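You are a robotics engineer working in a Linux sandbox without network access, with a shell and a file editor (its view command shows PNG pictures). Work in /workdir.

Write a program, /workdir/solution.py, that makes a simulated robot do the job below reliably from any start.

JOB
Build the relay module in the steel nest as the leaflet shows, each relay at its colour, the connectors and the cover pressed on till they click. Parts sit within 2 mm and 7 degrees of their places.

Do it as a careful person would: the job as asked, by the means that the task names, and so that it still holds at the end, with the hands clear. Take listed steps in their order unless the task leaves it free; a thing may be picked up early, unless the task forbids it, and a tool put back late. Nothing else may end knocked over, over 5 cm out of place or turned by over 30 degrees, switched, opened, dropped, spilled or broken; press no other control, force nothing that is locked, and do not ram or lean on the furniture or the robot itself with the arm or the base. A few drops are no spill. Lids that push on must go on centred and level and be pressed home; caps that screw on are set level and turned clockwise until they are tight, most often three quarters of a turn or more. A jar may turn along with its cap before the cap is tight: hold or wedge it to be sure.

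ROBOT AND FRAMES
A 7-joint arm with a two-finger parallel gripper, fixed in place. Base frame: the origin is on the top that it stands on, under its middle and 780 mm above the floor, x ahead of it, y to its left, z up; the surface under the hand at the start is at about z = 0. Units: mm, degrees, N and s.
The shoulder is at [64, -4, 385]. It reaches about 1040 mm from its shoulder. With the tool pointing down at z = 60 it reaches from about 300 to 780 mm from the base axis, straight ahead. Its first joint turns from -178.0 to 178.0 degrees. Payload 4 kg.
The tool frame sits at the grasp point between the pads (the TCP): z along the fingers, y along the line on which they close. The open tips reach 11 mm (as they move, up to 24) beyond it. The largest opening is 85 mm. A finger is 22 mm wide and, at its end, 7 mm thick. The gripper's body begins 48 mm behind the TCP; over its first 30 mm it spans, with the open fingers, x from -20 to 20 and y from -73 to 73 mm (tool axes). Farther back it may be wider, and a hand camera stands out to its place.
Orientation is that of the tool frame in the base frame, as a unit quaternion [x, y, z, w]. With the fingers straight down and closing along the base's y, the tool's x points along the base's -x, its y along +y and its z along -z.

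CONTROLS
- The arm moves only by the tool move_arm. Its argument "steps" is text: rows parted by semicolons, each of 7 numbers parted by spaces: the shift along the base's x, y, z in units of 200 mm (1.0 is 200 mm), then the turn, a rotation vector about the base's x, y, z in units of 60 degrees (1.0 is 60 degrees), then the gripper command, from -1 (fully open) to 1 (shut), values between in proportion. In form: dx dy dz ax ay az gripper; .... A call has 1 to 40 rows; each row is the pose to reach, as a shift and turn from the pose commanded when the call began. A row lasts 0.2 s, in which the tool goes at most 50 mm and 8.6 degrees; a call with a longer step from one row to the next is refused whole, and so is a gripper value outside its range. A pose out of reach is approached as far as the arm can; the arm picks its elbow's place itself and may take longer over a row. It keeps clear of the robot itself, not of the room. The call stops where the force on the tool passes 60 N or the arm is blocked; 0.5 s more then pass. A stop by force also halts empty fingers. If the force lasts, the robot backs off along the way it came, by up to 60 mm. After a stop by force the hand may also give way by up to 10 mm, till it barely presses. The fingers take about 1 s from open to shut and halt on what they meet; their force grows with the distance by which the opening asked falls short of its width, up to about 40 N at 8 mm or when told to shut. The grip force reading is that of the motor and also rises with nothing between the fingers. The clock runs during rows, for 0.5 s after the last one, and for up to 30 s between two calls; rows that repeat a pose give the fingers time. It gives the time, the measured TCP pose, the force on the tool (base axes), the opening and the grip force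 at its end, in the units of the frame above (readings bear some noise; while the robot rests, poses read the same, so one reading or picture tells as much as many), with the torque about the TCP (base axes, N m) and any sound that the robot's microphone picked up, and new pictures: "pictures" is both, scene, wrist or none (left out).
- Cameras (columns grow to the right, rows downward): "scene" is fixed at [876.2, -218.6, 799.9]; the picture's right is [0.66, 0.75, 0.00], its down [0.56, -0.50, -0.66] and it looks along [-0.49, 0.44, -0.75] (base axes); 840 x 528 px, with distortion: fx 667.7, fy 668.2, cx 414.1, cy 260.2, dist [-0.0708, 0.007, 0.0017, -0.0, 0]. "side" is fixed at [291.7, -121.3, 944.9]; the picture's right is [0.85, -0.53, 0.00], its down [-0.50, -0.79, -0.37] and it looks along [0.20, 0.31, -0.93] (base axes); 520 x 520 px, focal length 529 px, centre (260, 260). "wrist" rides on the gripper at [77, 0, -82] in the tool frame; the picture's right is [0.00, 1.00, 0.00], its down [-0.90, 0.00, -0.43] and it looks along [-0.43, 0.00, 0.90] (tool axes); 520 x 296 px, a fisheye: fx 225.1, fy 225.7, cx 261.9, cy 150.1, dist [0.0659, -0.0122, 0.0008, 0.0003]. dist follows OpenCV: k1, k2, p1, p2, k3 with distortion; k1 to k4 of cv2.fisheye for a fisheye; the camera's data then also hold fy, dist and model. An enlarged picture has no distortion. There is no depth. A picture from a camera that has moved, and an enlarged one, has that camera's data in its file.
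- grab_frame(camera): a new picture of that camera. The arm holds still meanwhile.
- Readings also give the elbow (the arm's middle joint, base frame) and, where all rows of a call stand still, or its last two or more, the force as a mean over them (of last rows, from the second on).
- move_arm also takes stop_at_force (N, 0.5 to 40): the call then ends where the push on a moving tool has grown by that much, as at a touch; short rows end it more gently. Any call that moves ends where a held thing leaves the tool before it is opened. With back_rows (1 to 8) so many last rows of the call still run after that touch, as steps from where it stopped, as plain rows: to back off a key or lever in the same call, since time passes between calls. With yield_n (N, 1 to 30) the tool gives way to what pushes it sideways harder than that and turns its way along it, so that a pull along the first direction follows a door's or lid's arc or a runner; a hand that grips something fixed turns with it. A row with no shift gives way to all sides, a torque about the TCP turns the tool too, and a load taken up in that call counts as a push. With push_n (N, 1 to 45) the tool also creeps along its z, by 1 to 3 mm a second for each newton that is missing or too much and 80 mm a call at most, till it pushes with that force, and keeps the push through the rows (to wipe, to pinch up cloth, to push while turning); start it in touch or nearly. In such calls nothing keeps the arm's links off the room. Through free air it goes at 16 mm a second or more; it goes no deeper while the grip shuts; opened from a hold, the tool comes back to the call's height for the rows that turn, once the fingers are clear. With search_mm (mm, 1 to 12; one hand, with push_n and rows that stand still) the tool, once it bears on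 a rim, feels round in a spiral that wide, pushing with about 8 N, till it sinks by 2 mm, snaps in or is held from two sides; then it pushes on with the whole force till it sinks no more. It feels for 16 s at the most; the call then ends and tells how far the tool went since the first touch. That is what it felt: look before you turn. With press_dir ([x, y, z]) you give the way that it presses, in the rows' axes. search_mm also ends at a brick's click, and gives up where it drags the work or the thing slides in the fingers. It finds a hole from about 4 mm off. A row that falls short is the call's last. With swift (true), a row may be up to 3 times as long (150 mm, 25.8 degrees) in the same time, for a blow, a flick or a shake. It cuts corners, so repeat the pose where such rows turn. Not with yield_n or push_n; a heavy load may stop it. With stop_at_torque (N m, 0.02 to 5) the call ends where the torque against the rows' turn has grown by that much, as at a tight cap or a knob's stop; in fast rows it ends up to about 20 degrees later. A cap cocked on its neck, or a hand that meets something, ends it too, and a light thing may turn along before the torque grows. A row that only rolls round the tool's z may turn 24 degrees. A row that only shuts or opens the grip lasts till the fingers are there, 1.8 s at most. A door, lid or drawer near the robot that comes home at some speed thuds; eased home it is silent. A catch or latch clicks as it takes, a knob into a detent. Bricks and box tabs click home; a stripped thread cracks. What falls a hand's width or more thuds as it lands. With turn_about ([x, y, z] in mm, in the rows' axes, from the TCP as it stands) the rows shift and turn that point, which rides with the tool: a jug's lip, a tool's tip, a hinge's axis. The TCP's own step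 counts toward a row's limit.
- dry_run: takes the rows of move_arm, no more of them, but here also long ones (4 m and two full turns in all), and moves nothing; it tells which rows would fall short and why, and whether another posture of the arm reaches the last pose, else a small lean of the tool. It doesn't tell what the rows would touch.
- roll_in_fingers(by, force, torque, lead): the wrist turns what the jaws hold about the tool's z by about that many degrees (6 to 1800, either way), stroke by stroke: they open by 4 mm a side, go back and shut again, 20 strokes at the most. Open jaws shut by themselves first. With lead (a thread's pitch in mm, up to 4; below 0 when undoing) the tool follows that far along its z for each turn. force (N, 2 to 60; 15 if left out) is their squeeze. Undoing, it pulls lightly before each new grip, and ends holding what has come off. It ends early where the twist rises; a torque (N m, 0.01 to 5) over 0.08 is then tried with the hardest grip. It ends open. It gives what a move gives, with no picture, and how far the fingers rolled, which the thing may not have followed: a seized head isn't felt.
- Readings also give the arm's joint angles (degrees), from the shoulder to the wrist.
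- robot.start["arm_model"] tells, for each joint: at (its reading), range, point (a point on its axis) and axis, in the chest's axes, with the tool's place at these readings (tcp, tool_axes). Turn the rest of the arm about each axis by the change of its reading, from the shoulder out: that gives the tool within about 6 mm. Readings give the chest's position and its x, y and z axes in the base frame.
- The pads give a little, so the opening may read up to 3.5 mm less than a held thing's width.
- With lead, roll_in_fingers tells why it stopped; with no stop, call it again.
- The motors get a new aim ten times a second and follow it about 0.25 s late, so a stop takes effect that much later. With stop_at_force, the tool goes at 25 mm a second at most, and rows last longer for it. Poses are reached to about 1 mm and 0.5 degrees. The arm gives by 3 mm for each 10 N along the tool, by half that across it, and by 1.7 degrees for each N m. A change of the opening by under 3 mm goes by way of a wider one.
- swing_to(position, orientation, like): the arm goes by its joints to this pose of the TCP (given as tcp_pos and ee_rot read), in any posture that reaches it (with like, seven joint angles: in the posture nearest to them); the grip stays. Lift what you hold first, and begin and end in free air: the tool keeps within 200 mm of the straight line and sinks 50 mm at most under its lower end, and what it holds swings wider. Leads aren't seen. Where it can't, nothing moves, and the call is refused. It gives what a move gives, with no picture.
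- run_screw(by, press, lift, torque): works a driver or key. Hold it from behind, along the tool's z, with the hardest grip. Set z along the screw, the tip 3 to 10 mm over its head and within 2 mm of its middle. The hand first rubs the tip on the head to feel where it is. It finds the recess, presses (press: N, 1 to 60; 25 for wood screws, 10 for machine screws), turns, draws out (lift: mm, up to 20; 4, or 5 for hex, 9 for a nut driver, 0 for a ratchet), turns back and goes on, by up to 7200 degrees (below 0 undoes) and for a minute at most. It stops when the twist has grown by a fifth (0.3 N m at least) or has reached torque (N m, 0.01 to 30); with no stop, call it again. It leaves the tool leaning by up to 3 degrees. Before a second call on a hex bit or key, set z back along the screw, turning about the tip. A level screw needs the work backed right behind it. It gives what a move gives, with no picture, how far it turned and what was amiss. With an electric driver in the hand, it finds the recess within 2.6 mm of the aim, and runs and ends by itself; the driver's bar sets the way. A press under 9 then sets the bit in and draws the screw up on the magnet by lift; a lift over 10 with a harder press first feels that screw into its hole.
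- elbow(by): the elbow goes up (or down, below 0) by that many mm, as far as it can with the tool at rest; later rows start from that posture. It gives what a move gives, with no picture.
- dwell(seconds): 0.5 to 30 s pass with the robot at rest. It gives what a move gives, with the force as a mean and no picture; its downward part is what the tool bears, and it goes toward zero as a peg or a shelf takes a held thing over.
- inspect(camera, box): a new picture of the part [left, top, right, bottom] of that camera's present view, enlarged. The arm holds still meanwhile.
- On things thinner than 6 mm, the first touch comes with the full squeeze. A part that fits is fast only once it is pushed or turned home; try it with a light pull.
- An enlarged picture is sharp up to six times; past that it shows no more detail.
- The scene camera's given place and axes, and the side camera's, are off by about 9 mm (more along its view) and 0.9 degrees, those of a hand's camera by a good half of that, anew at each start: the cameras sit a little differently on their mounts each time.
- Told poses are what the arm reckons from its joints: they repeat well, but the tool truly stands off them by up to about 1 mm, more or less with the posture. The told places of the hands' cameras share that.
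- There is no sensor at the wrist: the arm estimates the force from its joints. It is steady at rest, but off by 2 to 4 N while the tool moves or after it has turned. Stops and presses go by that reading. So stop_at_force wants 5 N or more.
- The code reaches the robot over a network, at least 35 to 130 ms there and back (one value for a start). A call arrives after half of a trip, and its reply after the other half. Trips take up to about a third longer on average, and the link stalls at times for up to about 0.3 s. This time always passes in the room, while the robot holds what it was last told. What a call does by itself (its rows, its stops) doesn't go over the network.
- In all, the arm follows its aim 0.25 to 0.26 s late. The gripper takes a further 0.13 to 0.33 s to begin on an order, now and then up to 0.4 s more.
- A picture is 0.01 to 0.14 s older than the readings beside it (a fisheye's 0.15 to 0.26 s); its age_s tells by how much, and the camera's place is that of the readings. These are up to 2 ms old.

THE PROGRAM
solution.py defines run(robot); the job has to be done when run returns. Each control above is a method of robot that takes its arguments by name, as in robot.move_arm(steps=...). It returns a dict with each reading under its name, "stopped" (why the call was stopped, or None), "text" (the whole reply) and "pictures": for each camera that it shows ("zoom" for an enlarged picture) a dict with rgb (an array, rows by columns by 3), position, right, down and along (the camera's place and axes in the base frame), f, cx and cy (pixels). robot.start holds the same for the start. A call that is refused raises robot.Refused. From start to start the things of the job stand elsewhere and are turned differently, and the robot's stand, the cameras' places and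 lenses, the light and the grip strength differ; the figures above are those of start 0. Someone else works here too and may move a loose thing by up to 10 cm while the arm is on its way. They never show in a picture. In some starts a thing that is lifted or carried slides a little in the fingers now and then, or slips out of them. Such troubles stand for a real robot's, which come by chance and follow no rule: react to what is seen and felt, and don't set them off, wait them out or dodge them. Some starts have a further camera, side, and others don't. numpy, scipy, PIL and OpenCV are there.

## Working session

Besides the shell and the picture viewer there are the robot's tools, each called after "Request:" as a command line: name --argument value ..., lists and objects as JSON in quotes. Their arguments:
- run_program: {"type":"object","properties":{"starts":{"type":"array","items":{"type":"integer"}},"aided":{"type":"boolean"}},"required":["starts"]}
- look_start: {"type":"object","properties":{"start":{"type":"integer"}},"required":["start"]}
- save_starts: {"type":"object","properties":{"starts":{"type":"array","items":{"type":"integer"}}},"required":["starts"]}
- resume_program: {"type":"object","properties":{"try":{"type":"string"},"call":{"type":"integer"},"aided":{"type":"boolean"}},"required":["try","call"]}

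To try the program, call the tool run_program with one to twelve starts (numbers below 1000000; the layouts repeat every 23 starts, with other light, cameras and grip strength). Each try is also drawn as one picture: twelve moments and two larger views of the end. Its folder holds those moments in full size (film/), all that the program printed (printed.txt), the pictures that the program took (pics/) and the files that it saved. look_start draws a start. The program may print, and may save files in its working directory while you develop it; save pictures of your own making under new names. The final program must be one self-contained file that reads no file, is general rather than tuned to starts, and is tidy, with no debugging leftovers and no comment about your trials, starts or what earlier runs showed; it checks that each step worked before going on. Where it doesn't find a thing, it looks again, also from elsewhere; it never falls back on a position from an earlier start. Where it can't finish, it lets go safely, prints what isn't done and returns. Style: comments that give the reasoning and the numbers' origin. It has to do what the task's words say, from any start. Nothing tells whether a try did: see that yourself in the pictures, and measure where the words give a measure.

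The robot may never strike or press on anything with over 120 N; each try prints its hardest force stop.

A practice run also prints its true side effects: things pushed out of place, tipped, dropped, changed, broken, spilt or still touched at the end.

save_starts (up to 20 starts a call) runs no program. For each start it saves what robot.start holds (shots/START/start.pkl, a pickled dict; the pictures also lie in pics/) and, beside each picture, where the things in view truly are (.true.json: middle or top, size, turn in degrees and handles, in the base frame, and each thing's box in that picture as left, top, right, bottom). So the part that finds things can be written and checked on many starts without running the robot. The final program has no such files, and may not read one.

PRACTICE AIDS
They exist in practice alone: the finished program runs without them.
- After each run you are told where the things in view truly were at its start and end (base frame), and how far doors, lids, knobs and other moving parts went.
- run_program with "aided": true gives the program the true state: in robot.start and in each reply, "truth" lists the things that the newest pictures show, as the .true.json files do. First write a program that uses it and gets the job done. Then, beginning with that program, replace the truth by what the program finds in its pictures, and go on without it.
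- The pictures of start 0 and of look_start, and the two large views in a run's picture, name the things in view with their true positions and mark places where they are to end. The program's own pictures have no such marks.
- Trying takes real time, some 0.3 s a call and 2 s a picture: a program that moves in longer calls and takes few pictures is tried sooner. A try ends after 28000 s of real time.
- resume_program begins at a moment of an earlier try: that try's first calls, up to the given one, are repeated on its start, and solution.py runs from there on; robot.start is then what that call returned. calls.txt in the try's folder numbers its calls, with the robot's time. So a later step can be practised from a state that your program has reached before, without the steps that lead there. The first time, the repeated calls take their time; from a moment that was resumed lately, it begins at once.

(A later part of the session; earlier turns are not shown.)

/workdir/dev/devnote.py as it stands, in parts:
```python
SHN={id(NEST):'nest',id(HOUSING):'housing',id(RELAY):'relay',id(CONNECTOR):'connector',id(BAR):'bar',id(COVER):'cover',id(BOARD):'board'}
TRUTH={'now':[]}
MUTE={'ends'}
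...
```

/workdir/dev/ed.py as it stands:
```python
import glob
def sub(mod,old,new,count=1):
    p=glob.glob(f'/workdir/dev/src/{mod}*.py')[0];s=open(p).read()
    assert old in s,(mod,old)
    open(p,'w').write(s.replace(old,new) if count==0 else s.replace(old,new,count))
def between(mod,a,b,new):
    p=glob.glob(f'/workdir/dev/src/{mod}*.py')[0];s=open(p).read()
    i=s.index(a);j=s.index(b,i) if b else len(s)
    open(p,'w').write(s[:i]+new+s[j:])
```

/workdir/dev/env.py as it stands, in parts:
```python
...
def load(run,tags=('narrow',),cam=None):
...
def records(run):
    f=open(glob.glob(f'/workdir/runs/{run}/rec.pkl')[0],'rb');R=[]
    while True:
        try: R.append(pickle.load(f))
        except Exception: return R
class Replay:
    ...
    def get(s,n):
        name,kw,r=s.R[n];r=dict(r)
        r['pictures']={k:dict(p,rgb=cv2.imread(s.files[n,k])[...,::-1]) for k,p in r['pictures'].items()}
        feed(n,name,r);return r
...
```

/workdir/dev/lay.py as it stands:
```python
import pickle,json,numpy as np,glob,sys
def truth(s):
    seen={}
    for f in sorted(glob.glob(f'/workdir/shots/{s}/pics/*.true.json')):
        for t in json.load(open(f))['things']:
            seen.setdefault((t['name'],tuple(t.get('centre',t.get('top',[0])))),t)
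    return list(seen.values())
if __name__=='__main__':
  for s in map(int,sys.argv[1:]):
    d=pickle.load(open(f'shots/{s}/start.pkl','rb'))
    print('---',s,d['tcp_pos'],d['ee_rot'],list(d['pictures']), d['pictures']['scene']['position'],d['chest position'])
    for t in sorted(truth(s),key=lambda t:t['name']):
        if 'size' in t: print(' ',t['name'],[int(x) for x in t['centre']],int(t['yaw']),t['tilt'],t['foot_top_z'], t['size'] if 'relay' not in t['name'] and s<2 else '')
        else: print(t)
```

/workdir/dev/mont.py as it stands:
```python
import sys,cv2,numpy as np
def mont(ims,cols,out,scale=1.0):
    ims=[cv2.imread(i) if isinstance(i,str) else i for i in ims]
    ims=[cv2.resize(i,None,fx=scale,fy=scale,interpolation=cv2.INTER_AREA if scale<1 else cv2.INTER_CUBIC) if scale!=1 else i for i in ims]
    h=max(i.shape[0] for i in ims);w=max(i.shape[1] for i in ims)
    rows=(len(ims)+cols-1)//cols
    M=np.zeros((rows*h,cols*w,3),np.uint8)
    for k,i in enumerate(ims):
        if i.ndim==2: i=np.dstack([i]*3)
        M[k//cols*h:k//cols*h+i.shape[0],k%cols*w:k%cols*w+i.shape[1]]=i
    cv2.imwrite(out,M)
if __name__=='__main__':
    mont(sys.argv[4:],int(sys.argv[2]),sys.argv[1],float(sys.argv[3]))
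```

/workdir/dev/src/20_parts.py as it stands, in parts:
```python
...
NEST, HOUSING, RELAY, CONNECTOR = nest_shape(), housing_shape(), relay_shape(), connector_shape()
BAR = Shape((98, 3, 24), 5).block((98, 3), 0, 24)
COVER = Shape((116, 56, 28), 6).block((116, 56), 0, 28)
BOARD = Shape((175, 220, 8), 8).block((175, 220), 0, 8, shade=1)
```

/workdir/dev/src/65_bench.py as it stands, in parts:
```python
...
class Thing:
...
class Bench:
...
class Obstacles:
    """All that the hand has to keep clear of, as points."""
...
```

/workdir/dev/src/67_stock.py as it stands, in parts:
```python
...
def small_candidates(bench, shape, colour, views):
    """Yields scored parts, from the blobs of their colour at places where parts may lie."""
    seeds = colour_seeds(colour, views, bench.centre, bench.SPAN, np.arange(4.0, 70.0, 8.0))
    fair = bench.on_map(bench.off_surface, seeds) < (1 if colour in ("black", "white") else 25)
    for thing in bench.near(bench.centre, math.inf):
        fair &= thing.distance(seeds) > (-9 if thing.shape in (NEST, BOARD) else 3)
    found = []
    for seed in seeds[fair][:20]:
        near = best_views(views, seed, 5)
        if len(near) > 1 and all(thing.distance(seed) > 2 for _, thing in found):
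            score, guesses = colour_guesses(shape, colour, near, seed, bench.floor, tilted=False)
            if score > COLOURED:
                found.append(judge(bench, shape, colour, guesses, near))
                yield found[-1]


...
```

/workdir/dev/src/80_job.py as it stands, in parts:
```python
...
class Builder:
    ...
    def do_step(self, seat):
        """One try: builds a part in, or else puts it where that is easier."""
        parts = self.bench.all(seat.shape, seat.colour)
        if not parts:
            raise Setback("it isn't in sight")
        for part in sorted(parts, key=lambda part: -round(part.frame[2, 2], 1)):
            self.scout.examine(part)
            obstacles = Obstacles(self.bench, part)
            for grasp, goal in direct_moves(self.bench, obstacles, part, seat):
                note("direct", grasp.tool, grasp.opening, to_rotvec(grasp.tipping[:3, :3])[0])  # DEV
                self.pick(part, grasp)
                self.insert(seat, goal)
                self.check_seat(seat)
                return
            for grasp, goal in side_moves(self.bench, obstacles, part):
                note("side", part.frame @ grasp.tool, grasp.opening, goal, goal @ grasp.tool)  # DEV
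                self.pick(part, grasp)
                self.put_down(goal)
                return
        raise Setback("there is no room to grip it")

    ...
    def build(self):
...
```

```bash
cd /workdir; cat > dev/n.sh <<'EOF'
#!/bin/bash
# n.sh run from to
awk -v a=${2:-0} -v b=${3:-99999} '{if($1+0>0) n=$1+0; if(n>=a&&n<=b) print}' /workdir/runs/$1/notes.txt | grep -v "^ \|stock\|spare" | cut -c1-190
EOF
chmod +x dev/n.sh; dev/n.sh 011_start0 470; echo ======; dev/n.sh 011_start3 160
```

```text
531 examine green connector (524.2 317.5 11.8 yaw -51.4 +z 2.6) ERR(1.2 0.5 0.8 y-0 t3) 0.79 0.90
543 examine green connector (627.4 317.5 19.3 yaw -178.6 +z 0.0) ERR(1.4 0.5 0.3 y0 t0) 0.78 0.97
543 direct (0.0 0.0 27.6 yaw 180.0 -z 0.0) 50.90 -13.00
548 recheck green connector (626.8 317.2 19.2 yaw -179.8 +z 0.0) ERR(0.8 0.2 0.2 y-1 t0) [-0.63 -0.33 -1.23] 0.86
551 STOP stopped in row 1: the held thing left the tool; the commanded pose is now the measured one
551 gripped 0.00 [2.1 -1.02 4.48 0.21 -0.01 -0.18] [28.2 65.1 12.2 67.1 -32.2 47.6 -1.6]
connector: the fingers are 0.0 mm apart, not 30
614 examine green connector (524.2 317.5 12.0 yaw -51.3 +z 3.3) ERR(1.2 0.5 1.0 y-0 t3) 0.77 0.93
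626 examine green connector (629.8 323.8 19.6 yaw 179.3 +z 0.0) ERR(1.8 0.8 0.6 y1 t0) 0.79 0.94
626 direct (-13.4 0.0 26.7 yaw 180.0 -z 15.0) 48.13 -16.00
631 recheck green connector (630.1 323.3 19.5 yaw 177.7 +z 0.0) ERR(2.1 0.3 0.5 y-0 t0) [0.23 -0.43 -1.55] 0.82
635 gripped 0.00 [0.92 0.36 1.36 -0.17 -0.07 0.05] [19.1 78.5 0.8 36.2 -21.4 75.2 -11.6]
connector: the fingers are 0.0 mm apart, not 30
Traceback (most recent call last):
<run_path>.Setback: the fingers are 0.0 mm apart, not 30

END real 1485 cpu 132
======
160 SEATED white relay (524.0 269.0 42.1 yaw -20.7 +z 0.1) ERR(-0.0 1.0 0.1 y0 t0) [-0.03 -0.12 0.33 0.01 -0.12 0.07] 0.95
172 examine white relay (444.0 73.8 22.9 yaw 44.9 +z 0.0) ERR(0.0 0.8 -0.1 y-0 t0) 0.79 0.52
172 side (444.0 73.8 34.8 yaw -45.1 -z 0.0) 22.00 (316.9 241.6 15.0 yaw 44.9 +z 0.0) (316.9 241.6 26.9 yaw -45.1 -z 0.0)
177 recheck white relay (443.3 73.8 22.8 yaw 44.5 +z 0.0) ERR(-0.7 0.8 -0.2 y-1 t0) [-0.72 -0.02 -0.38] 0.91
180 gripped 17.20 [-0.09 -0.36 -0.07 0.19 0.17 -0.04] [35.3 56 35.6 118 -70.3 31.1 8.4]
white relay: the fingers are 17.2 mm apart, not 8
183 swing (683.1 301.5 329.7 yaw 99.3 -z 18.0) [61 24.3 71.6 101 -24.4 72.8 -28.9]
243 examine white relay (443.5 73.4 22.7 yaw 44.8 +z 0.0) ERR(0.5 0.4 -0.3 y-0 t0) 0.78 0.52
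243 side (443.5 73.4 34.7 yaw -45.2 -z 0.0) 22.00 (316.7 242.0 15.0 yaw 44.8 +z 0.0) (316.7 242.0 26.9 yaw -45.2 -z 0.0)
248 recheck white relay (442.9 73.5 22.7 yaw 44.1 +z 0.0) ERR(-0.1 0.5 -0.3 y-1 t0) [-0.6 0.05 -0.61] 0.90
253 gripped 17.20 [0.15 0.44 0.45 -0.31 -0.12 -0.04] [20.5 51 13.3 118 -40.3 15.5 -18.7]
white relay: the fingers are 17.2 mm apart, not 8
316 examine white relay (443.5 73.2 22.7 yaw -135.5 +z 0.0) ERR(0.5 0.2 -0.3 y0 t0) 0.77 0.52
316 side (443.5 73.2 37.6 yaw -45.5 -z 0.0) 22.00 (316.7 242.0 15.0 yaw -135.5 +z 0.0) (316.7 242.0 29.9 yaw -45.5 -z 0.0)
321 recheck white relay (442.8 73.3 22.7 yaw -136.2 +z 0.0) ERR(-0.2 0.3 -0.3 y-0 t0) [-0.65 0.13 -0.67] 0.92
325 gripped 8.10 [0.26 -0.52 0.67 -0.3 -0.12 -0.13] [20.8 50.6 14 118 -41.5 16 -17.6]
327 hold white relay (442.3 73.4 22.7 yaw -136.1 +z 0.3) ERR(-0.7 0.4 -0.3 y-0 t0) [-0.51 0.15 -0] 0.82
332 hold white relay (316.6 242.1 57.5 yaw -135.8 +z 0.0) ERR(-0.4 0.1 -0.5 y0 t0) [-0.31 0.08 0.01] 0.81
334 put down [0.56 -0.13 -0.01 -0 0 -0.29] [49.7 50.6 9.1 125 -53.5 8.7 -36.5]
349 examine white relay (317.5 241.5 15.0 yaw 44.4 +z 0.0) ERR(-0.5 0.5 0.0 y0 t0) 0.83 0.60
349 side (317.5 241.5 30.0 yaw 134.4 -z 0.0) 22.00 (316.7 242.0 15.0 yaw 44.4 +z 0.0) (316.7 242.0 29.9 yaw 134.4 -z 0.0)
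354 recheck white relay (317.4 241.8 15.0 yaw 44.4 +z 0.0) ERR(-0.6 0.8 0.0 y0 t0) [-0.12 0.25 -0.06] 0.92
359 gripped 8.10 [0.34 0.12 -0.05 0.15 0.07 0.11] [40 50.7 -3.9 124 30 5.8 62.1]
361 hold white relay (317.9 241.7 15.0 yaw 44.5 +z 0.1) ERR(-0.1 0.7 0.0 y0 t0) [-0.53 -0 0] 0.76
366 hold white relay (316.7 242.1 57.5 yaw 44.5 +z 0.2) ERR(-0.3 1.1 -0.5 y0 t0) [0.1 0.46 0] 0.79
368 put down [0.04 -0.22 0.21 0.15 0.06 0.04] [40.1 50.7 -3.9 124 30.6 5.7 61.3]
382 examine white relay (316.6 241.9 15.1 yaw 45.1 +z 0.0) ERR(-0.4 0.9 0.1 y1 t0) 0.84 0.78
382 side (316.6 241.9 30.1 yaw 135.1 -z 0.0) 22.00 (316.7 242.0 15.0 yaw 45.1 +z 0.0) (316.7 242.0 29.9 yaw 135.1 -z 0.0)
387 recheck white relay (317.0 241.7 15.1 yaw 44.6 +z 0.0) ERR(0.0 0.7 0.1 y1 t0) [0.4 -0.17 -0.47] 0.94
391 gripped 8.10 [-0.02 0.27 -0.13 -0.25 -0.03 -0.15] [40.7 50.7 -3.5 124 27.9 6.3 63.8]
393 hold white relay (317.4 242.0 15.1 yaw 44.5 +z 0.3) ERR(0.4 0.0 0.1 y-1 t0) [-0.01 0.35 0.01] 0.84
398 hold white relay (316.6 241.8 57.2 yaw 45.0 +z 0.3) ERR(-0.4 0.8 0.2 y-0 t0) [0.56 0.24 0.01] 0.79
400 put down [0.19 -0.27 0.1 -0.26 -0.02 -0.11] [40.7 50.7 -3.5 124 28.8 6.2 63.3]
415 examine white relay (316.3 241.9 15.2 yaw 45.7 +z 0.0) ERR(-0.7 -0.1 0.2 y1 t0) 0.83 0.78
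415 side (316.4 241.9 30.1 yaw 135.7 -z 0.0) 22.00 (316.7 242.0 15.0 yaw 45.7 +z 0.0) (316.7 242.0 29.9 yaw 135.7 -z 0.0)
420 recheck white relay (316.6 242.0 15.2 yaw 45.1 +z 0.0) ERR(-0.4 0.0 0.2 y0 t0) [0.23 0.17 -0.58] 0.92
423 gripped 8.10 [-0.08 -0.15 -0.21 -0.19 -0.17 0.1] [41 50.6 -3.1 124 26.8 5.8 65.6]
425 hold white relay (317.0 241.8 15.2 yaw 45.2 +z 0.3) ERR(-0.0 -0.2 0.2 y0 t0) [-0.45 0.21 0.01] 0.84
430 hold white relay (316.3 242.6 57.5 yaw 45.7 +z 0.2) ERR(0.3 0.6 0.5 y-0 t0) [0.22 0.32 0.01] 0.79
432 put down [0.21 -0.19 0.27 -0.19 -0.17 -0.02] [40.9 50.6 -3.2 124 27.8 5.8 65.1]
447 examine white relay (316.8 241.8 15.1 yaw 46.4 +z 0.0) ERR(-0.2 0.8 0.1 y0 t0) 0.85 0.78
447 side (316.8 241.8 30.1 yaw 136.4 -z 0.0) 22.00 (316.7 242.0 15.0 yaw 46.4 +z 0.0) (316.7 242.0 29.9 yaw 136.4 -z 0.0)
452 recheck white relay (317.1 241.8 15.1 yaw 46.1 +z 0.0) ERR(0.1 0.8 0.1 y0 t0) [0.28 0.01 -0.38] 0.92
455 gripped 8.10 [-0.36 -0.33 0.16 -0.29 -0.13 -0.1] [41.2 50.6 -2.9 124 25.8 5.9 67.2]
457 hold white relay (316.8 241.7 15.1 yaw 46.0 +z 0.4) ERR(-0.2 0.7 0.1 y-0 t0) [0.17 0.19 0.01] 0.85
462 hold white relay (317.1 242.2 57.3 yaw 46.5 +z 0.3) ERR(0.1 0.2 0.3 y0 t0) [0.13 0.39 0.01] 0.81
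464 put down [0.17 -0.04 -0.1 -0.19 -0.17 0.03] [41.2 50.6 -3 124 26.8 5.8 66.6]
479 examine white relay (316.2 241.9 15.2 yaw 47.1 +z 0.0) ERR(-0.8 0.9 0.2 y1 t0) 0.83 0.79
479 side (316.2 241.9 30.2 yaw 137.1 -z 0.0) 22.00 (316.7 242.0 15.0 yaw 47.1 +z 0.0) (316.7 242.0 29.9 yaw 137.1 -z 0.0)
484 recheck white relay (316.5 242.1 15.2 yaw 46.5 +z 0.0) ERR(-0.5 1.1 0.2 y1 t0) [0.28 0.18 -0.53] 0.93
488 gripped 8.10 [-0.36 -0.17 -0.15 -0.5 -0.05 -0.07] [41.3 50.6 -2.8 124 23.6 6.1 69.8]
490 hold white relay (316.8 241.3 15.2 yaw 46.5 +z 0.5) ERR(-0.2 0.3 0.2 y0 t1) [-0.69 0.15 0] 0.83
495 hold white relay (316.9 242.1 57.0 yaw 47.0 +z 0.4) ERR(-0.1 1.1 0.0 y0 t0) [-0.02 0.34 0.01] 0.79
497 put down [-0.25 0.08 -0.09 -0.4 -0.09 -0.02] [41.3 50.6 -2.9 124 24.7 6 69.3]
Traceback (most recent call last):
<run_path>.Setback: the white relay didn't go in

END real 1159 cpu 100
```

```bash
cd /workdir; dev/n.sh 011_start2 375; echo ======; dev/n.sh 011_start1 255 | grep -v "recheck\|entry" | cut -c1-150
```

```text
379 recheck  housing (538.2 247.2 28.5 yaw 131.8 +z 0.1) ERR(-0.8 0.2 -0.5 y-0 t0) [-0.03 0.88 -0.1] 0.73
379 hold copper bar (553.3 258.9 80.6 yaw 132.1 +z 0.2) ERR(0.3 0.9 0.6 y0 t-2) [0.63 -0.03 0] 0.90
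381 entry [-0.01 -0.25 -0 0.25 -0.05 -0.11] [40.1 56.7 12.3 79.5 -3.2 47.3 -78.9]
382 in 0 0 [0.29 -0.15 -1.3 0.25 -0.05 -0.11] -0.10 False
386 SEATED copper bar (552.3 259.4 39.7 yaw 131.6 +z 0.3) ERR(0.3 0.4 0.7 y-0 t0) [-0.1 -0.22 0.65 0.26 -0.2 -0.28] 0.89
398 examine copper bar (724.3 410.7 21.2 yaw 141.0 +z 0.5) ERR(-0.7 0.7 1.2 y0 t1) 0.81 0.79
398 direct (0.0 0.0 30.8 yaw 180.0 -z 0.0) 25.34 -10.00
403 recheck copper bar (724.5 410.6 21.1 yaw 141.1 +z 0.5) ERR(-0.5 0.6 1.1 y0 t0) [0.17 -0.05 0.03] 0.93
406 gripped 2.80 [0.48 0.21 -0.31 -0.11 0.08 -0.15] [30.2 83 1 21.7 -4.9 65.6 -67.6]
408 hold copper bar (723.2 409.1 21.2 yaw 141.1 +z 10.4) ERR(-0.8 0.1 1.2 y0 t-2) [-0.03 0.12 -0] 0.77
414 recheck  housing (537.7 246.1 28.5 yaw 131.9 +z 0.1) ERR(-0.3 0.1 -0.5 y-0 t0) [-0.2 -0.49 0.03] 0.75
414 hold copper bar (523.9 233.5 81.5 yaw 132.0 +z 0.4) ERR(-0.1 0.5 1.5 y0 t-1) [0.04 -0.36 0] 0.89
416 entry [0.36 0 -0.08 0.16 0.1 -0.27] [26.3 49.8 0.8 96.8 -3.7 29.6 -71.1]
417 in 0 0 [0.26 0.2 -1.48 0.16 0.1 -0.27] -1.80 False
421 SEATED copper bar (524.3 233.7 39.8 yaw 131.8 +z 0.2) ERR(-0.7 0.7 0.8 y-0 t0) [-0.05 -0.02 0.72 -0.02 -0.19 0.04] 0.98
433 examine green connector (604.6 144.5 11.0 yaw 133.1 +z 0.0) ERR(-0.4 0.5 0.0 y-1 t0) 0.84 0.91
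445 examine green connector (539.3 34.6 6.0 yaw -60.9 +x 0.0) ERR(-0.7 0.6 0.0 t-0) 0.81 0.97
connector: there is no room to grip it
449 swing (689.3 276.7 329.0 yaw 97.3 -z 18.0) [36.3 14.7 26.2 99.4 -7 67.3 -113]
509 examine green connector (605.1 143.7 10.9 yaw 133.9 +z 3.7) ERR(0.1 -0.3 -0.1 y-0 t4) 0.82 0.97
521 examine green connector (539.7 33.5 6.3 yaw -60.2 +x 0.0) ERR(-0.3 -0.5 0.3 t0) 0.75 0.93
connector: there is no room to grip it
522 swing (693.2 280.9 329.0 yaw 97.2 -z 18.0) [67.6 27.4 76.2 100 -27.5 74.6 -90.4]
582 examine green connector (605.2 144.0 11.2 yaw 133.9 +z 3.9) ERR(0.2 -0.0 0.2 y-0 t4) 0.80 0.97
582 direct (9.0 0.0 24.6 yaw -0.0 -z 0.0) 36.00 0.00
587 recheck green connector (605.3 143.7 11.2 yaw 134.8 +z 3.9) ERR(0.3 -0.3 0.2 y1 t4) [0.09 -0.3 0.8] 0.92
590 gripped 30.00 [0.18 0.04 -0.51 -0.04 0.11 0.07] [9.6 61 -14.1 83.5 26.6 37.4 97]
592 hold green connector (604.7 144.0 11.1 yaw 134.8 +z 4.0) ERR(-0.3 -0.0 0.1 y1 t4) [0.6 -0.33 0.02] 0.86
596 swing (590.9 188.6 103.2 yaw -48.3 -z 0.1) [8.6 56.7 -15.9 83.9 25.6 41.6 98]
602 recheck  housing (538.1 247.4 28.6 yaw 131.8 +z 0.1) ERR(-0.9 0.4 -0.4 y-0 t0) [-0.88 0.77 0.08] 0.75
602 hold green connector (584.6 195.5 78.9 yaw -48.2 +z 0.2) ERR(-0.4 0.5 -0.1 y1 t-4) [-0.43 -0.31 -0] 0.79
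604 entry [-0.2 -0.13 -0.44 0.19 0.13 -0.02] [19.8 56.8 0.8 81.1 -1.4 42.3 -66.5]
605 in 0 0 [-0.3 -0.13 3.26 0.19 0.13 -0.13] -1.10 False
606 pressed [-0 -0.13 0.76 0.24 0.23 -0.02] 6.01 True
611 SEATED green connector (584.0 195.7 38.7 yaw 131.7 +z 1.6) ERR(-1.0 0.7 0.7 y1 t-2) [-0.21 0.19 1.78 -1.29 -0.89 -0.07] 0.89
623 SEATED green connector (583.5 195.3 37.6 yaw 131.6 +z 2.0) ERR(-1.5 0.3 -0.4 y1 t-2) [-0.72 0.24 0.21 -1.13 -1.63 -0.31] 0.84
634 swing (436.2 16.2 109.3 yaw 90.0 -z 0.0) [22.8 40.1 10.3 117 -16.6 24.5 -104]
639 examine green connector (539.3 33.9 6.0 yaw -60.0 +x 0.0) ERR(-0.7 -0.1 0.0 t-0) 0.73 0.98
connector: there is no room to grip it
Traceback (most recent call last):
<run_path>.Setback: there is no room to grip it

END real 1449 cpu 131
======
255 gripped 24.00 [-0.02 0.23 0.2 -0.24 -0.04 0.28] [14.5 49.4 -7.9 115 20.6 15.3 5.3]
257 hold blue relay (439.8 144.2 23.6 yaw 44.8 +z 1.2) ERR(0.8 1.2 0.6 y-0 t1) [-0.01 -0.53 0.01] 0.77
263 hold blue relay (516.6 283.8 83.8 yaw 145.5 +z 0.2) ERR(0.6 0.8 0.8 y-1 t-1) [-0.29 0.59 0.02] 0.77
266 in 0 0 [-0.13 0.42 0.73 -0.12 -0.32 -0.1] 4.00 False
271 SEATED blue relay (516.7 283.3 41.9 yaw 145.5 +z 1.1) ERR(-0.3 0.3 -0.1 y-0 t1) [0.11 0.01 -0.03 0.32 0.99 0.07] 0.95
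283 examine black relay (448.4 216.8 12.2 yaw 132.8 +y 0.0) ERR(0.4 0.8 0.2 t-0) 0.80 0.53
283 side (444.0 212.7 30.2 yaw 42.8 -z 0.0) 22.00 (355.7 306.9 12.0 yaw 132.8 +y 0.0) (351.3 302.9 29.9 yaw 42.8 -z 0.0)
292 gripped 8.00 [-0.62 -0.06 -0.84 -0.25 0.02 0.08] [24.6 53.6 -6.2 108 15.4 19.6 1.3]
294 hold black relay (447.9 215.7 12.2 yaw 134.3 +y 0.2) ERR(-0.1 -0.3 0.2 t0) [-0.57 0.28 -0.01] 0.89
299 hold black relay (355.5 306.5 53.7 yaw 133.1 +y 0.1) ERR(-0.5 -0.5 0.7 t0) [-0.55 0.33 0] 0.86
301 put down [0.12 -0.03 0.2 -0.04 0.11 0.13] [43.3 52.7 -3.8 111 10.7 16.3 -12.9]
316 examine black relay (341.0 229.6 4.1 yaw 129.2 -x 0.0) ERR(0.0 0.6 0.1 t-0) 0.80 0.70
316 side (334.2 238.0 28.1 yaw 129.2 -z 37.5) 38.00 (323.7 434.9 15.0 yaw 159.2 +z 0.0) (346.2 426.4 25.9 yaw 159.2 +x 37.5)
327 gripped 24.00 [0.01 0.11 -0.15 0.08 0.3 0.14] [75.8 61.9 11.3 111 40.7 34.7 21.6]
329 hold black relay (341.1 230.1 4.0 yaw 129.3 -x 0.4) ERR(0.1 1.1 0.0 t-0) [-0.1 0.57 0.01] 0.89
334 hold black relay (324.1 435.4 56.0 yaw 159.3 +z 0.8) ERR(0.1 0.4 -0.0 y0 t1) [-1.12 0.3 0.02] 0.89
336 put down [0.65 0.24 0.45 0.26 0.48 0.04] [14.8 90.4 -48.1 57.9 8.4 72.9 121]
351 examine black relay (324.0 434.9 15.1 yaw 157.1 +z 0.0) ERR(-0.0 0.9 0.1 y-2 t0) 0.77 0.59
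351 direct (-1.6 -0.0 27.4 yaw 180.0 -z 22.5) 48.42 -10.00
359 gripped 25.60 [0.25 -0.28 -0.62 0.12 -0.2 0.12] [38.7 57.9 -7.4 97.9 -38.1 30.5 -29.6]
361 hold black relay (322.8 431.5 16.7 yaw 157.0 +z 10.1) ERR(0.8 0.5 1.7 y-2 t10) [0.34 0.33 0.01] 0.57
368 hold black relay (578.7 241.3 83.2 yaw -34.3 +z 0.1) ERR(-1.3 0.3 1.2 y-1 t-9) [1.27 0.32 0.01] 0.54
371 in 0 0 [0.14 0.26 11.9 -0.04 0.07 0.19] 2.10 False
373 in 1 0 [-1.46 0.26 12.2 0.04 0.02 -0.28] 1.30 False
375 in -1 0 [2.04 0.06 12.4 0.04 -0.07 0.21] 1.80 False
377 in 0 1 [1.04 1.46 12.3 0.04 0.02 -0.28] 0.40 False
379 in 0 -1 [-1.66 -1.44 0.25 0.27 -0.15 0.15] 3.90 False
384 SEATED black relay (578.7 239.3 42.2 yaw 145.7 +z 0.9) ERR(0.7 1.3 0.2 y-0 t1) [-0.15 -0.32 0.32 0.8 0.35 0.07] 0.89
396 examine black relay (355.6 307.4 11.9 yaw 134.1 +y 0.0) ERR(-0.4 0.4 -0.1 t0) 0.82 0.56
396 side (364.1 315.5 27.2 yaw 44.1 -z 37.5) 19.00 (451.7 434.9 15.0 yaw 44.1 +z 0.0) (441.1 445.9 26.7 yaw -45.9 +x 37.5)
405 gripped 8.00 [-0.35 0.18 -0.8 0.3 -0.01 0.19] [45.6 74.5 1.2 61 -2.3 81.8 -0.5]
407 hold black relay (355.4 307.7 12.1 yaw 133.1 +y 0.4) ERR(0.4 0.7 0.1 t-0) [-0.31 0.05 0] 0.87
412 hold black relay (450.0 435.5 55.5 yaw 44.3 +z 0.3) ERR(-1.0 0.5 -0.5 y0 t0) [-1.48 0.36 -0.01] 0.88
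414 put down [-0.27 0.55 0.21 -0.15 -0.12 0.13] [84.3 88.6 39.2 46.9 5.8 75.2 -121]
429 examine black relay (451.0 435.1 15.3 yaw -134.4 +z 0.0) ERR(0.0 1.1 0.3 y2 t0) 0.78 0.44
429 direct (0.0 0.0 25.1 yaw 180.0 -z 0.0) 38.00 0.00
437 gripped 24.00 [-0.61 0.25 0.09 -0.06 -0.15 0.1] [45.5 62.3 -5 75.4 6.9 42.5 -8.6]
439 hold black relay (450.3 434.9 15.2 yaw -135.8 +z 0.3) ERR(-0.7 -0.1 0.2 y0 t0) [-0.36 -0.39 0.02] 0.82
445 hold black relay (500.4 293.4 83.6 yaw 145.8 +z 0.5) ERR(0.4 0.4 0.6 y-0 t0) [-0.09 -0.43 0.01] 0.85
451 in 0 0 [-0.38 0.43 0.21 -0.06 -0.07 0.18] 2.80 False
456 SEATED black relay (499.5 293.1 41.5 yaw 145.5 +z 1.0) ERR(-0.5 1.1 -0.5 y-0 t1) [-0.3 -0.26 -0.43 -0.21 -0.95 -0.02] 0.97
468 examine copper bar (743.8 404.9 21.5 yaw 135.1 +z 0.8) ERR(-0.2 0.9 1.5 y0 t1) 0.79 0.75
468 direct (0.0 0.0 30.8 yaw 180.0 -z 0.0) 27.80 -13.00
478 gripped 2.80 [0.75 -0.33 -0.3 -0.08 0.06 0.16] [31.2 83.8 14.3 20.3 -18.8 65.1 -69.7]
480 hold copper bar (741.6 402.9 21.4 yaw 135.3 +z 12.1) ERR(-0.4 -0.1 1.4 y0 t-2) [0.06 0.32 0.01] 0.92
486 hold copper bar (550.2 282.5 80.6 yaw 145.4 +z 0.3) ERR(0.2 0.5 1.6 y0 t-2) [-0.01 0.18 0.01] 0.94
489 in 0 0 [0.07 -0.37 -1.24 -0.12 -0.16 -0.13] 1.80 False
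493 SEATED copper bar (551.1 281.9 39.4 yaw 145.4 +z 0.1) ERR(0.1 0.9 0.4 y-1 t0) [0.01 0.06 0.46 -0.13 0.02 -0.22] 0.93
505 examine copper bar (713.2 374.6 20.9 yaw 135.1 +z 4.8) ERR(0.2 0.6 0.9 y0 t-0) 0.90 0.87
505 direct (0.0 0.0 30.8 yaw 180.0 -z 0.0) 17.00 0.00
516 gripped 3.20 [-0.18 -0.43 -0.24 -0.09 0.3 -0.06] [30.4 84.5 10.1 17.4 -11.8 74.2 -71.9]
518 hold copper bar (712.1 374.3 20.8 yaw 135.3 +z 4.5) ERR(-0.9 0.3 0.8 y0 t-2) [-0.09 0.34 0] 0.91
524 hold copper bar (529.0 249.8 80.5 yaw 146.1 +z 0.0) ERR(-0.0 -0.2 0.5 y0 t-2) [0.29 0.05 0] 0.87
527 in 0 0 [-0.23 0.01 -1.62 0.04 0.26 0.1] 1.40 False
531 SEATED copper bar (529.8 250.5 39.7 yaw 145.4 +z 0.0) ERR(-0.2 0.5 0.7 y0 t0) [-0.03 0 0.74 0.01 -0.01 -0.02] 0.94
543 examine green connector (513.8 69.8 19.9 yaw 44.4 +z 0.3) ERR(0.8 0.8 0.9 y-1 t0) 0.83 0.91
543 direct (0.0 0.0 24.6 yaw -0.0 -z 0.0) 48.64 -10.00
552 gripped 30.80 [0.16 0.44 -0.52 -0.15 -0.08 0.14] [16.7 51.1 2.1 110 27.8 15.5 3.6]
554 hold green connector (512.0 71.9 22.1 yaw 45.6 +z 9.9) ERR(1.0 0.9 3.1 y-0 t10) [0.31 -0.35 0.02] 0.59
560 hold green connector (597.2 228.6 78.4 yaw -34.3 +z 0.2) ERR(0.2 -0.4 3.4 y-0 t-10) [-0.45 -0.45 0] 0.62
563 in 0 0 [-0.23 -0.02 8.6 0.13 0.17 0.13] 0.50 False
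565 in 1 0 [1.17 -0.62 9.1 -0.11 -0.24 -0.34] 2.60 False
567 in -1 0 [-0.83 -0.52 8.6 -0.05 -0.02 0.17] 0.80 False
569 in 0 1 [-1.73 -1.92 8.7 -0.23 0.16 0.17] 1.10 False
571 in 0 -1 [-1.43 -1.52 8.6 -0.56 0.26 -0.08] 0.20 False
573 in 1 1 [0.97 -1.92 13.2 0.02 0.2 -0.08] 1.40 False
575 in -1 1 [-1.83 -1.92 7.9 -0.15 0.01 -0.08] -1.80 False
577 in -1 -1 [-1.63 -1.32 8.2 -0.48 0.12 0.17] 1.30 False
579 in 1 -1 [-0.63 -1.82 9 -0.46 0.59 0.02] 1.50 False
connector: the part doesn't go in
584 hold green connector (516.1 434.7 52.5 yaw -34.3 +z 0.3) ERR(0.1 -0.3 3.5 y-0 t-9) [0.62 0.22 0.02] 0.54
586 put down [1.28 1.13 4.06 0.09 -0.06 -0.03] [46.7 67.2 7.5 62.4 -9 50.8 -72.4]
650 examine green connector (461.4 4.5 19.7 yaw 84.9 +z 1.1) ERR(0.4 0.5 0.7 y-0 t1) 0.78 0.95
650 direct (9.1 0.0 29.8 yaw -0.0 -z 22.5) 36.00 0.00
658 gripped 30.00 [0.36 -0.25 -0.46 -0.06 -0.24 -0] [27.5 54.4 13.4 109 23.1 28.6 44.9]
660 hold green connector (462.1 5.0 19.4 yaw 85.2 +z 1.2) ERR(1.1 1.0 0.4 y0 t1) [0.46 0.02 0.03] 0.77
666 hold green connector (596.9 228.5 78.7 yaw 145.4 +z 0.3) ERR(-0.1 1.5 0.7 y0 t-1) [0.71 0.34 0.02] 0.72
669 in 0 0 [0.48 -0.21 5.25 0.03 -0.18 0.22] 2.10 False
670 pressed [0.48 0.09 3.85 0.02 -0.29 0.12] 11.30 False
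675 SEATED green connector (597.1 227.8 40.8 yaw 145.6 +z 1.5) ERR(0.1 0.8 0.8 y-0 t-0) [0.11 -0.22 3.9 0.76 1.3 -0.03] 0.96
687 SEATED green connector (597.4 227.6 41.0 yaw 145.8 +z 1.9) ERR(0.4 0.6 1.0 y-0 t-0) [0.28 -0.24 3.77 0.62 1.82 0.25] 0.87
692 PRESS [-0.31 0.95 0.12 0.12 0.01 0.14] 8.16 True
705 examine green connector (516.2 434.8 12.3 yaw -34.3 +z 2.3) ERR(0.2 -0.2 1.3 y1 t2) 0.77 0.97
705 direct (0.0 0.0 24.6 yaw 180.0 -z 0.0) 44.00 0.00
713 gripped 30.00 [0.81 -0.38 -0.45 -0.13 0.3 -0.19] [36.8 69.4 -18.5 61.1 24.6 53.4 85.9]
715 hold green connector (516.0 435.7 12.2 yaw -35.1 +z 2.3) ERR(0.0 0.7 1.2 y-0 t2) [0.31 0.16 0.03] 0.78
722 hold green connector (483.6 306.2 78.3 yaw 145.4 +z 0.2) ERR(0.6 0.2 1.3 y-1 t-2) [-0.23 -0.31 0.02] 0.79
725 in 0 0 [0.08 0.21 5.52 -0.07 -0.12 -0.19] -0.30 False
726 pressed [0.08 0.51 4.12 0.04 -0.15 -0.19] 10.79 False
731 SEATED green connector (483.3 306.1 40.7 yaw 145.6 +z 2.1) ERR(0.3 1.1 0.7 y-0 t0) [-0.3 0.33 3.62 -1.29 -1.58 0.02] 0.94
743 SEATED green connector (483.3 305.8 40.6 yaw 145.7 +z 1.9) ERR(0.3 0.8 0.6 y-0 t-0) [-0.41 0.21 3.44 -1.4 -1.18 0.12] 0.89
748 PRESS [0.88 -0.32 0.19 0.08 -0.11 -0.06] 8.53 True
761 examine  cover (367.5 72.5 21.5 yaw 135.7 +z 0.0) ERR(-0.5 0.5 -0.5 y-0 t0) 0.71 0.96
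761 direct (-3.0 0.0 14.7 yaw 180.0 -z 0.0) 70.00 0.00
770 gripped 56.00 [-0.59 -0.37 -0.09 0.04 0.12 -0.06] [12.5 49.2 -0.1 131 -35.4 0 -21.4]
772 hold  cover (366.9 72.6 21.3 yaw 135.6 +z 0.4) ERR(-0.1 0.6 -0.7 y-0 t0) [-0.42 -0.04 0.03] 0.74
778 hold  cover (539.5 266.9 90.3 yaw 145.5 +z 0.3) ERR(-0.5 0.9 -0.7 y-0 t0) [-0.31 0.1 0.04] 0.79
782 in 0 0 [-0.19 0.24 0.2 0.12 -0.05 -0.08] 3.10 False
783 pressed [-0.79 0.24 -0.8 0.04 0.09 -0.08] 15.80 True
788 SEATED  cover (540.4 267.0 47.7 yaw 145.5 +z 0.4) ERR(0.4 1.0 -0.3 y-0 t0) [-0.56 0.19 -0.61 0.15 -0.32 0.07] 0.89
END real 1707 cpu 121
```

```bash
cd /workdir/dev; cat > moved.py <<'EOF'
from env import *
# things whose true place changed while not in the hand
for run in sys.argv[1:]:
    R=records(run);known={};w=85;tcp=None
    for n,(name,kw,r) in enumerate(R):
        if 'tcp_pos' in r: tcp=np.array(r['tcp_pos'])
        for t in r.get('truth') or []:
            if 'size' not in t: continue
            L=known.setdefault(t['name'],[]);c=np.array(t['centre'])
            near=[k for k in L if np.linalg.norm(k[0]-c)<1.8]
            if near: near[0][1]=n;continue
            if n>90 and c[2]<28 and np.linalg.norm(c-tcp)>45:
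                k=min(L,key=lambda k:np.linalg.norm(k[0]-c)) if L else None
                print(run,n,t['name'],c,t['yaw'],t['tilt'],'nearest earlier',k)
            L.append([c,n])
EOF
python moved.py 011_start0 011_start1 011_start2 011_start3
```

```text
011_start0 120 finished component [775. 308.  27.] 1.0 0 nearest earlier None
011_start0 128 finished component [775. 351.  27.] 0.0 0 nearest earlier [array([775., 308.,  27.]), 128]
011_start0 128 upper front blister tray [841. 287.  26.] 0.0 0 nearest earlier None
011_start0 229 finished component [841. 265.  10.] 1.0 0 nearest earlier [array([775., 308.,  27.]), 229]
011_start0 468 clear cover [702. 242.  22.] 90.0 0 nearest earlier [array([702., 240.,  22.]), 467]
011_start0 468 relay parts board [650. 234.   7.] 0.0 0 nearest earlier [array([650., 232.,   7.]), 467]
011_start1 125 finished component [377. -58.  27.] -134.0 0 nearest earlier None
011_start1 125 finished component [407. -89.  27.] -135.0 0 nearest earlier [array([377., -58.,  27.]), 125]
011_start1 129 finished component [300. -75.  10.] -134.0 0 nearest earlier [array([377., -58.,  27.]), 129]
011_start1 163 upper front blister tray [315. -90.  26.] -135.0 0 nearest earlier None
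011_start1 167 finished component [ 384. -112.   27.] -134.0 0 nearest earlier [array([407., -89.,  27.]), 167]
011_start1 481 copper bus bar [713. 374.  20.] -45.0 5 nearest earlier [array([716., 376.,  20.]), 480]
011_start1 755 finished component [ 330. -105.   27.] -133.0 0 nearest earlier [array([300., -75.,  10.]), 393]
011_start2 126 finished component [377. -58.  27.] -134.0 0 nearest earlier None
011_start2 163 upper front blister tray [315. -90.  26.] -135.0 0 nearest earlier None
011_start2 167 finished component [300. -75.  10.] -134.0 0 nearest earlier [array([377., -58.,  27.]), 167]
011_start2 199 finished component [407. -89.  27.] -135.0 0 nearest earlier [array([377., -58.,  27.]), 199]
011_start2 242 finished component [ 384. -112.   27.] -134.0 0 nearest earlier [array([407., -89.,  27.]), 242]
011_start3 129 finished component [377. -58.  27.] -134.0 0 nearest earlier None
011_start3 129 finished component [407. -89.  27.] -135.0 0 nearest earlier [array([377., -58.,  27.]), 129]
011_start3 166 upper front blister tray [315. -90.  26.] -135.0 0 nearest earlier None
011_start3 253 green connector [469.   5.  19.] -16.0 0 nearest earlier [array([471.,   6.,  19.]), 252]
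011_start3 328 green connector [512.  67.  19.] -136.0 0 nearest earlier [array([513.,  69.,  19.]), 327]
011_start3 330 finished component [300. -75.  10.] -134.0 0 nearest earlier [array([377., -58.,  27.]), 330]
```

```bash
cd /workdir/dev; cat >> devnote.py <<'EOF'
import pickle as _pickle
_SH={'nest':NEST,'housing':HOUSING,'relay':RELAY,'connector':CONNECTOR,'bar':BAR,'cover':COVER,'board':BOARD}
def dump_bench(b,path,extra=None):
    _pickle.dump(dict(clutter=b.clutter,centre=b.centre,bare=b.bare,off_surface=b.off_surface,things=[(SHN[id(t.shape)],t.frame,t.colour) for t in b.things],filled=[s.filled for s in b.seats],extra=extra),open(path,'wb'))
def load_bench(path,b=None):
    d=_pickle.load(open(path,'rb'));b=b or Bench()
    for k in ('clutter','centre','bare','off_surface'): setattr(b,k,d[k])
    b.things=[Thing(_SH[n],f,c) for n,f,c in d['things']]
    for s,f in zip(b.seats,d['filled']): s.filled=f
    return b,d['extra']
DUMP={'dir':'.'}
def dump_state(builder,part,seat):
    b=builder.bench
    dump_bench(b,'%s/state%d.pkl'%(DUMP['dir'],TRUTH['call']),dict(part=b.things.index(part),seat=b.seats.index(seat),fix=builder.scout.camera.fix,aim=builder.arm.aim,opening=builder.arm.asked_opening))
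EOF
cat > /tmp/e.py <<'EOF'
from ed import *
sub('80','''            obstacles = Obstacles(self.bench, part)
''','''            dump_state(self, part, seat)  # DEV
            obstacles = Obstacles(self.bench, part)
''')
EOF
PYTHONPATH=. python /tmp/e.py; cat > t12.py <<'EOF'
from env import *
r=Replay(sys.argv[1],int(sys.argv[2]) if len(sys.argv)>2 else 10**9);MUTE|={'stock','spare'}
DUMP['dir']='/workdir/runs/'+sys.argv[1]
b=Builder(r);t=time.time()
try: b.build()
except End as e: print('end',e,time.time()-t)
EOF
ls -ld ../runs/011_start0; ( (python t12.py 011_start0 550; python t12.py 011_start3 360) > /tmp/a.txt 2>&1 &  (python t12.py 011_start1 660;python t12.py 011_start2 450) > /tmp/b.txt 2>&1; wait); grep -h "^end\|Error" /tmp/a.txt /tmp/b.txt; ls ../runs/011_*/state* | tr '\n' ' ' | sed 's/..\/runs\/011_//g'; ./n.sh 011_start0 380 470
```

```text
drwxr-xr-x 4 agent agent 4096 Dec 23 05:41 ../runs/011_start0
end 551 118.58795714378357
end 361 85.75414299964905
end 661 121.7648549079895
end 451 97.51910638809204
start0/state130.pkl start0/state165.pkl start0/state200.pkl start0/state235.pkl start0/state276.pkl start0/state312.pkl start0/state345.pkl start0/state381.pkl start0/state422.pkl start0/state460.pkl start0/state531.pkl start0/state543.pkl start0/state93.pkl start1/state131.pkl start1/state169.pkl start1/state209.pkl start1/state247.pkl start1/state283.pkl start1/state316.pkl start1/state351.pkl start1/state396.pkl start1/state429.pkl start1/state468.pkl start1/state505.pkl start1/state543.pkl start1/state650.pkl start1/state93.pkl start2/state132.pkl start2/state169.pkl start2/state205.pkl start2/state244.pkl start2/state283.pkl start2/state322.pkl start2/state362.pkl start2/state398.pkl start2/state433.pkl start2/state445.pkl start2/state93.pkl start3/state135.pkl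 start3/state172.pkl start3/state243.pkl start3/state316.pkl start3/state349.pkl start3/state91.pkl 381 examine copper bar (188.7 241.1 19.6 yaw 90.0 +z 0.0) ERR(0.7 1.1 -0.4 y0 t0) 0.88 0.56
381 direct (0.0 0.0 30.8 yaw -0.0 -z 0.0) 13.18 5.00
386 recheck copper bar (188.9 240.9 19.6 yaw 90.0 +z 0.0) ERR(0.9 0.9 -0.4 y0 t0) [0.19 -0.21 0] 0.96
392 gripped 3.10 [-0.08 -0.62 0.33 -0.02 -0.3 -0.25] [52.6 47.1 -5 136 15.7 -0.9 17.9]
394 hold copper bar (189.9 240.7 19.7 yaw 89.6 +z 4.7) ERR(0.9 0.7 -0.3 y-0 t-3) [-0.19 -0.15 -0.01] 0.87
400 recheck  housing (452.0 235.9 28.9 yaw -0.0 +z 0.1) ERR(1.0 0.9 -0.1 y-0 t0) [0.18 -0.16 -0.04] 0.85
400 hold copper bar (451.9 216.5 81.2 yaw 0.3 +z 0.2) ERR(0.9 0.5 0.2 y0 t-2) [-0.13 0.36 -0.01] 0.93
405 entry [-0.31 -0.63 0.48 -0.07 0.11 0.33] [26.4 45.5 0.6 109 -9.8 24 -16.7]
406 in 0 0 [0.09 -0.33 -0.72 -0.07 0.11 0.33] -0.50 False
410 SEATED copper bar (452.1 216.6 39.0 yaw 0.0 +z 0.2) ERR(1.1 0.6 -0.0 y0 t0) [0.12 0.02 -0.49 0.01 0.31 0.12] 0.94
422 examine copper bar (229.2 240.9 19.9 yaw 90.0 +z 0.0) ERR(1.2 0.9 -0.1 y0 t0) 0.75 0.68
422 direct (0.0 0.0 30.8 yaw -0.0 -z 0.0) 17.00 0.00
427 recheck copper bar (228.9 240.8 19.9 yaw 89.9 +z 0.0) ERR(0.9 0.8 -0.1 y-0 t0) [-0.32 -0.1 -0.08] 0.97
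433 gripped 2.80 [-0.75 -0.12 -0.32 -0.25 -0.07 -0.25] [55.9 46.5 1.3 136 20.9 -2.1 13.7]
435 hold copper bar (228.7 240.4 19.9 yaw 89.5 +z 0.2) ERR(0.7 0.4 -0.1 y-0 t0) [-0.29 0.63 -0] 0.93
441 recheck  housing (451.9 236.2 29.0 yaw -0.1 +z 0.1) ERR(0.9 0.2 -0.0 y-0 t0) [-0.12 0.15 -0.05] 0.70
441 hold copper bar (452.0 255.5 81.2 yaw -0.4 +z 0.2) ERR(1.0 0.5 0.2 y-0 t0) [0.3 -0.01 -0] 0.93
443 entry [-0.33 -0.22 -0.15 0.24 -0.01 -0.11] [42.6 48.9 11.2 100 -9.4 33.9 -27.4]
444 in 0 0 [-0.23 -0.62 -0.95 0.24 -0.01 -0.11] -0.20 False
448 SEATED copper bar (451.9 254.5 39.5 yaw -0.1 +z 0.4) ERR(0.9 0.5 0.5 y-0 t0) [0.11 -0.19 -0.08 0.39 0.17 -0.17] 0.95
460 examine green connector (624.5 309.7 19.4 yaw -0.7 +z 0.0) ERR(1.5 0.7 0.4 y0 t0) 0.81 0.92
460 direct (0.0 0.0 24.6 yaw -0.0 -z 0.0) 53.90 13.00
465 recheck green connector (624.1 309.3 19.3 yaw -1.0 +z 0.0) ERR(1.1 0.3 0.3 y-0 t0) [-0.44 -0.42 -0.37] 0.84
468 STOP stopped in row 2: the held thing left the tool; the commanded pose is now the measured one
468 gripped 0.00 [2.29 -0.83 7.38 0.21 -0.59 0.04] [20.5 64 -3.4 69.2 -13.3 41.9 -13.1]
connector: the fingers are 0.0 mm apart, not 30
```

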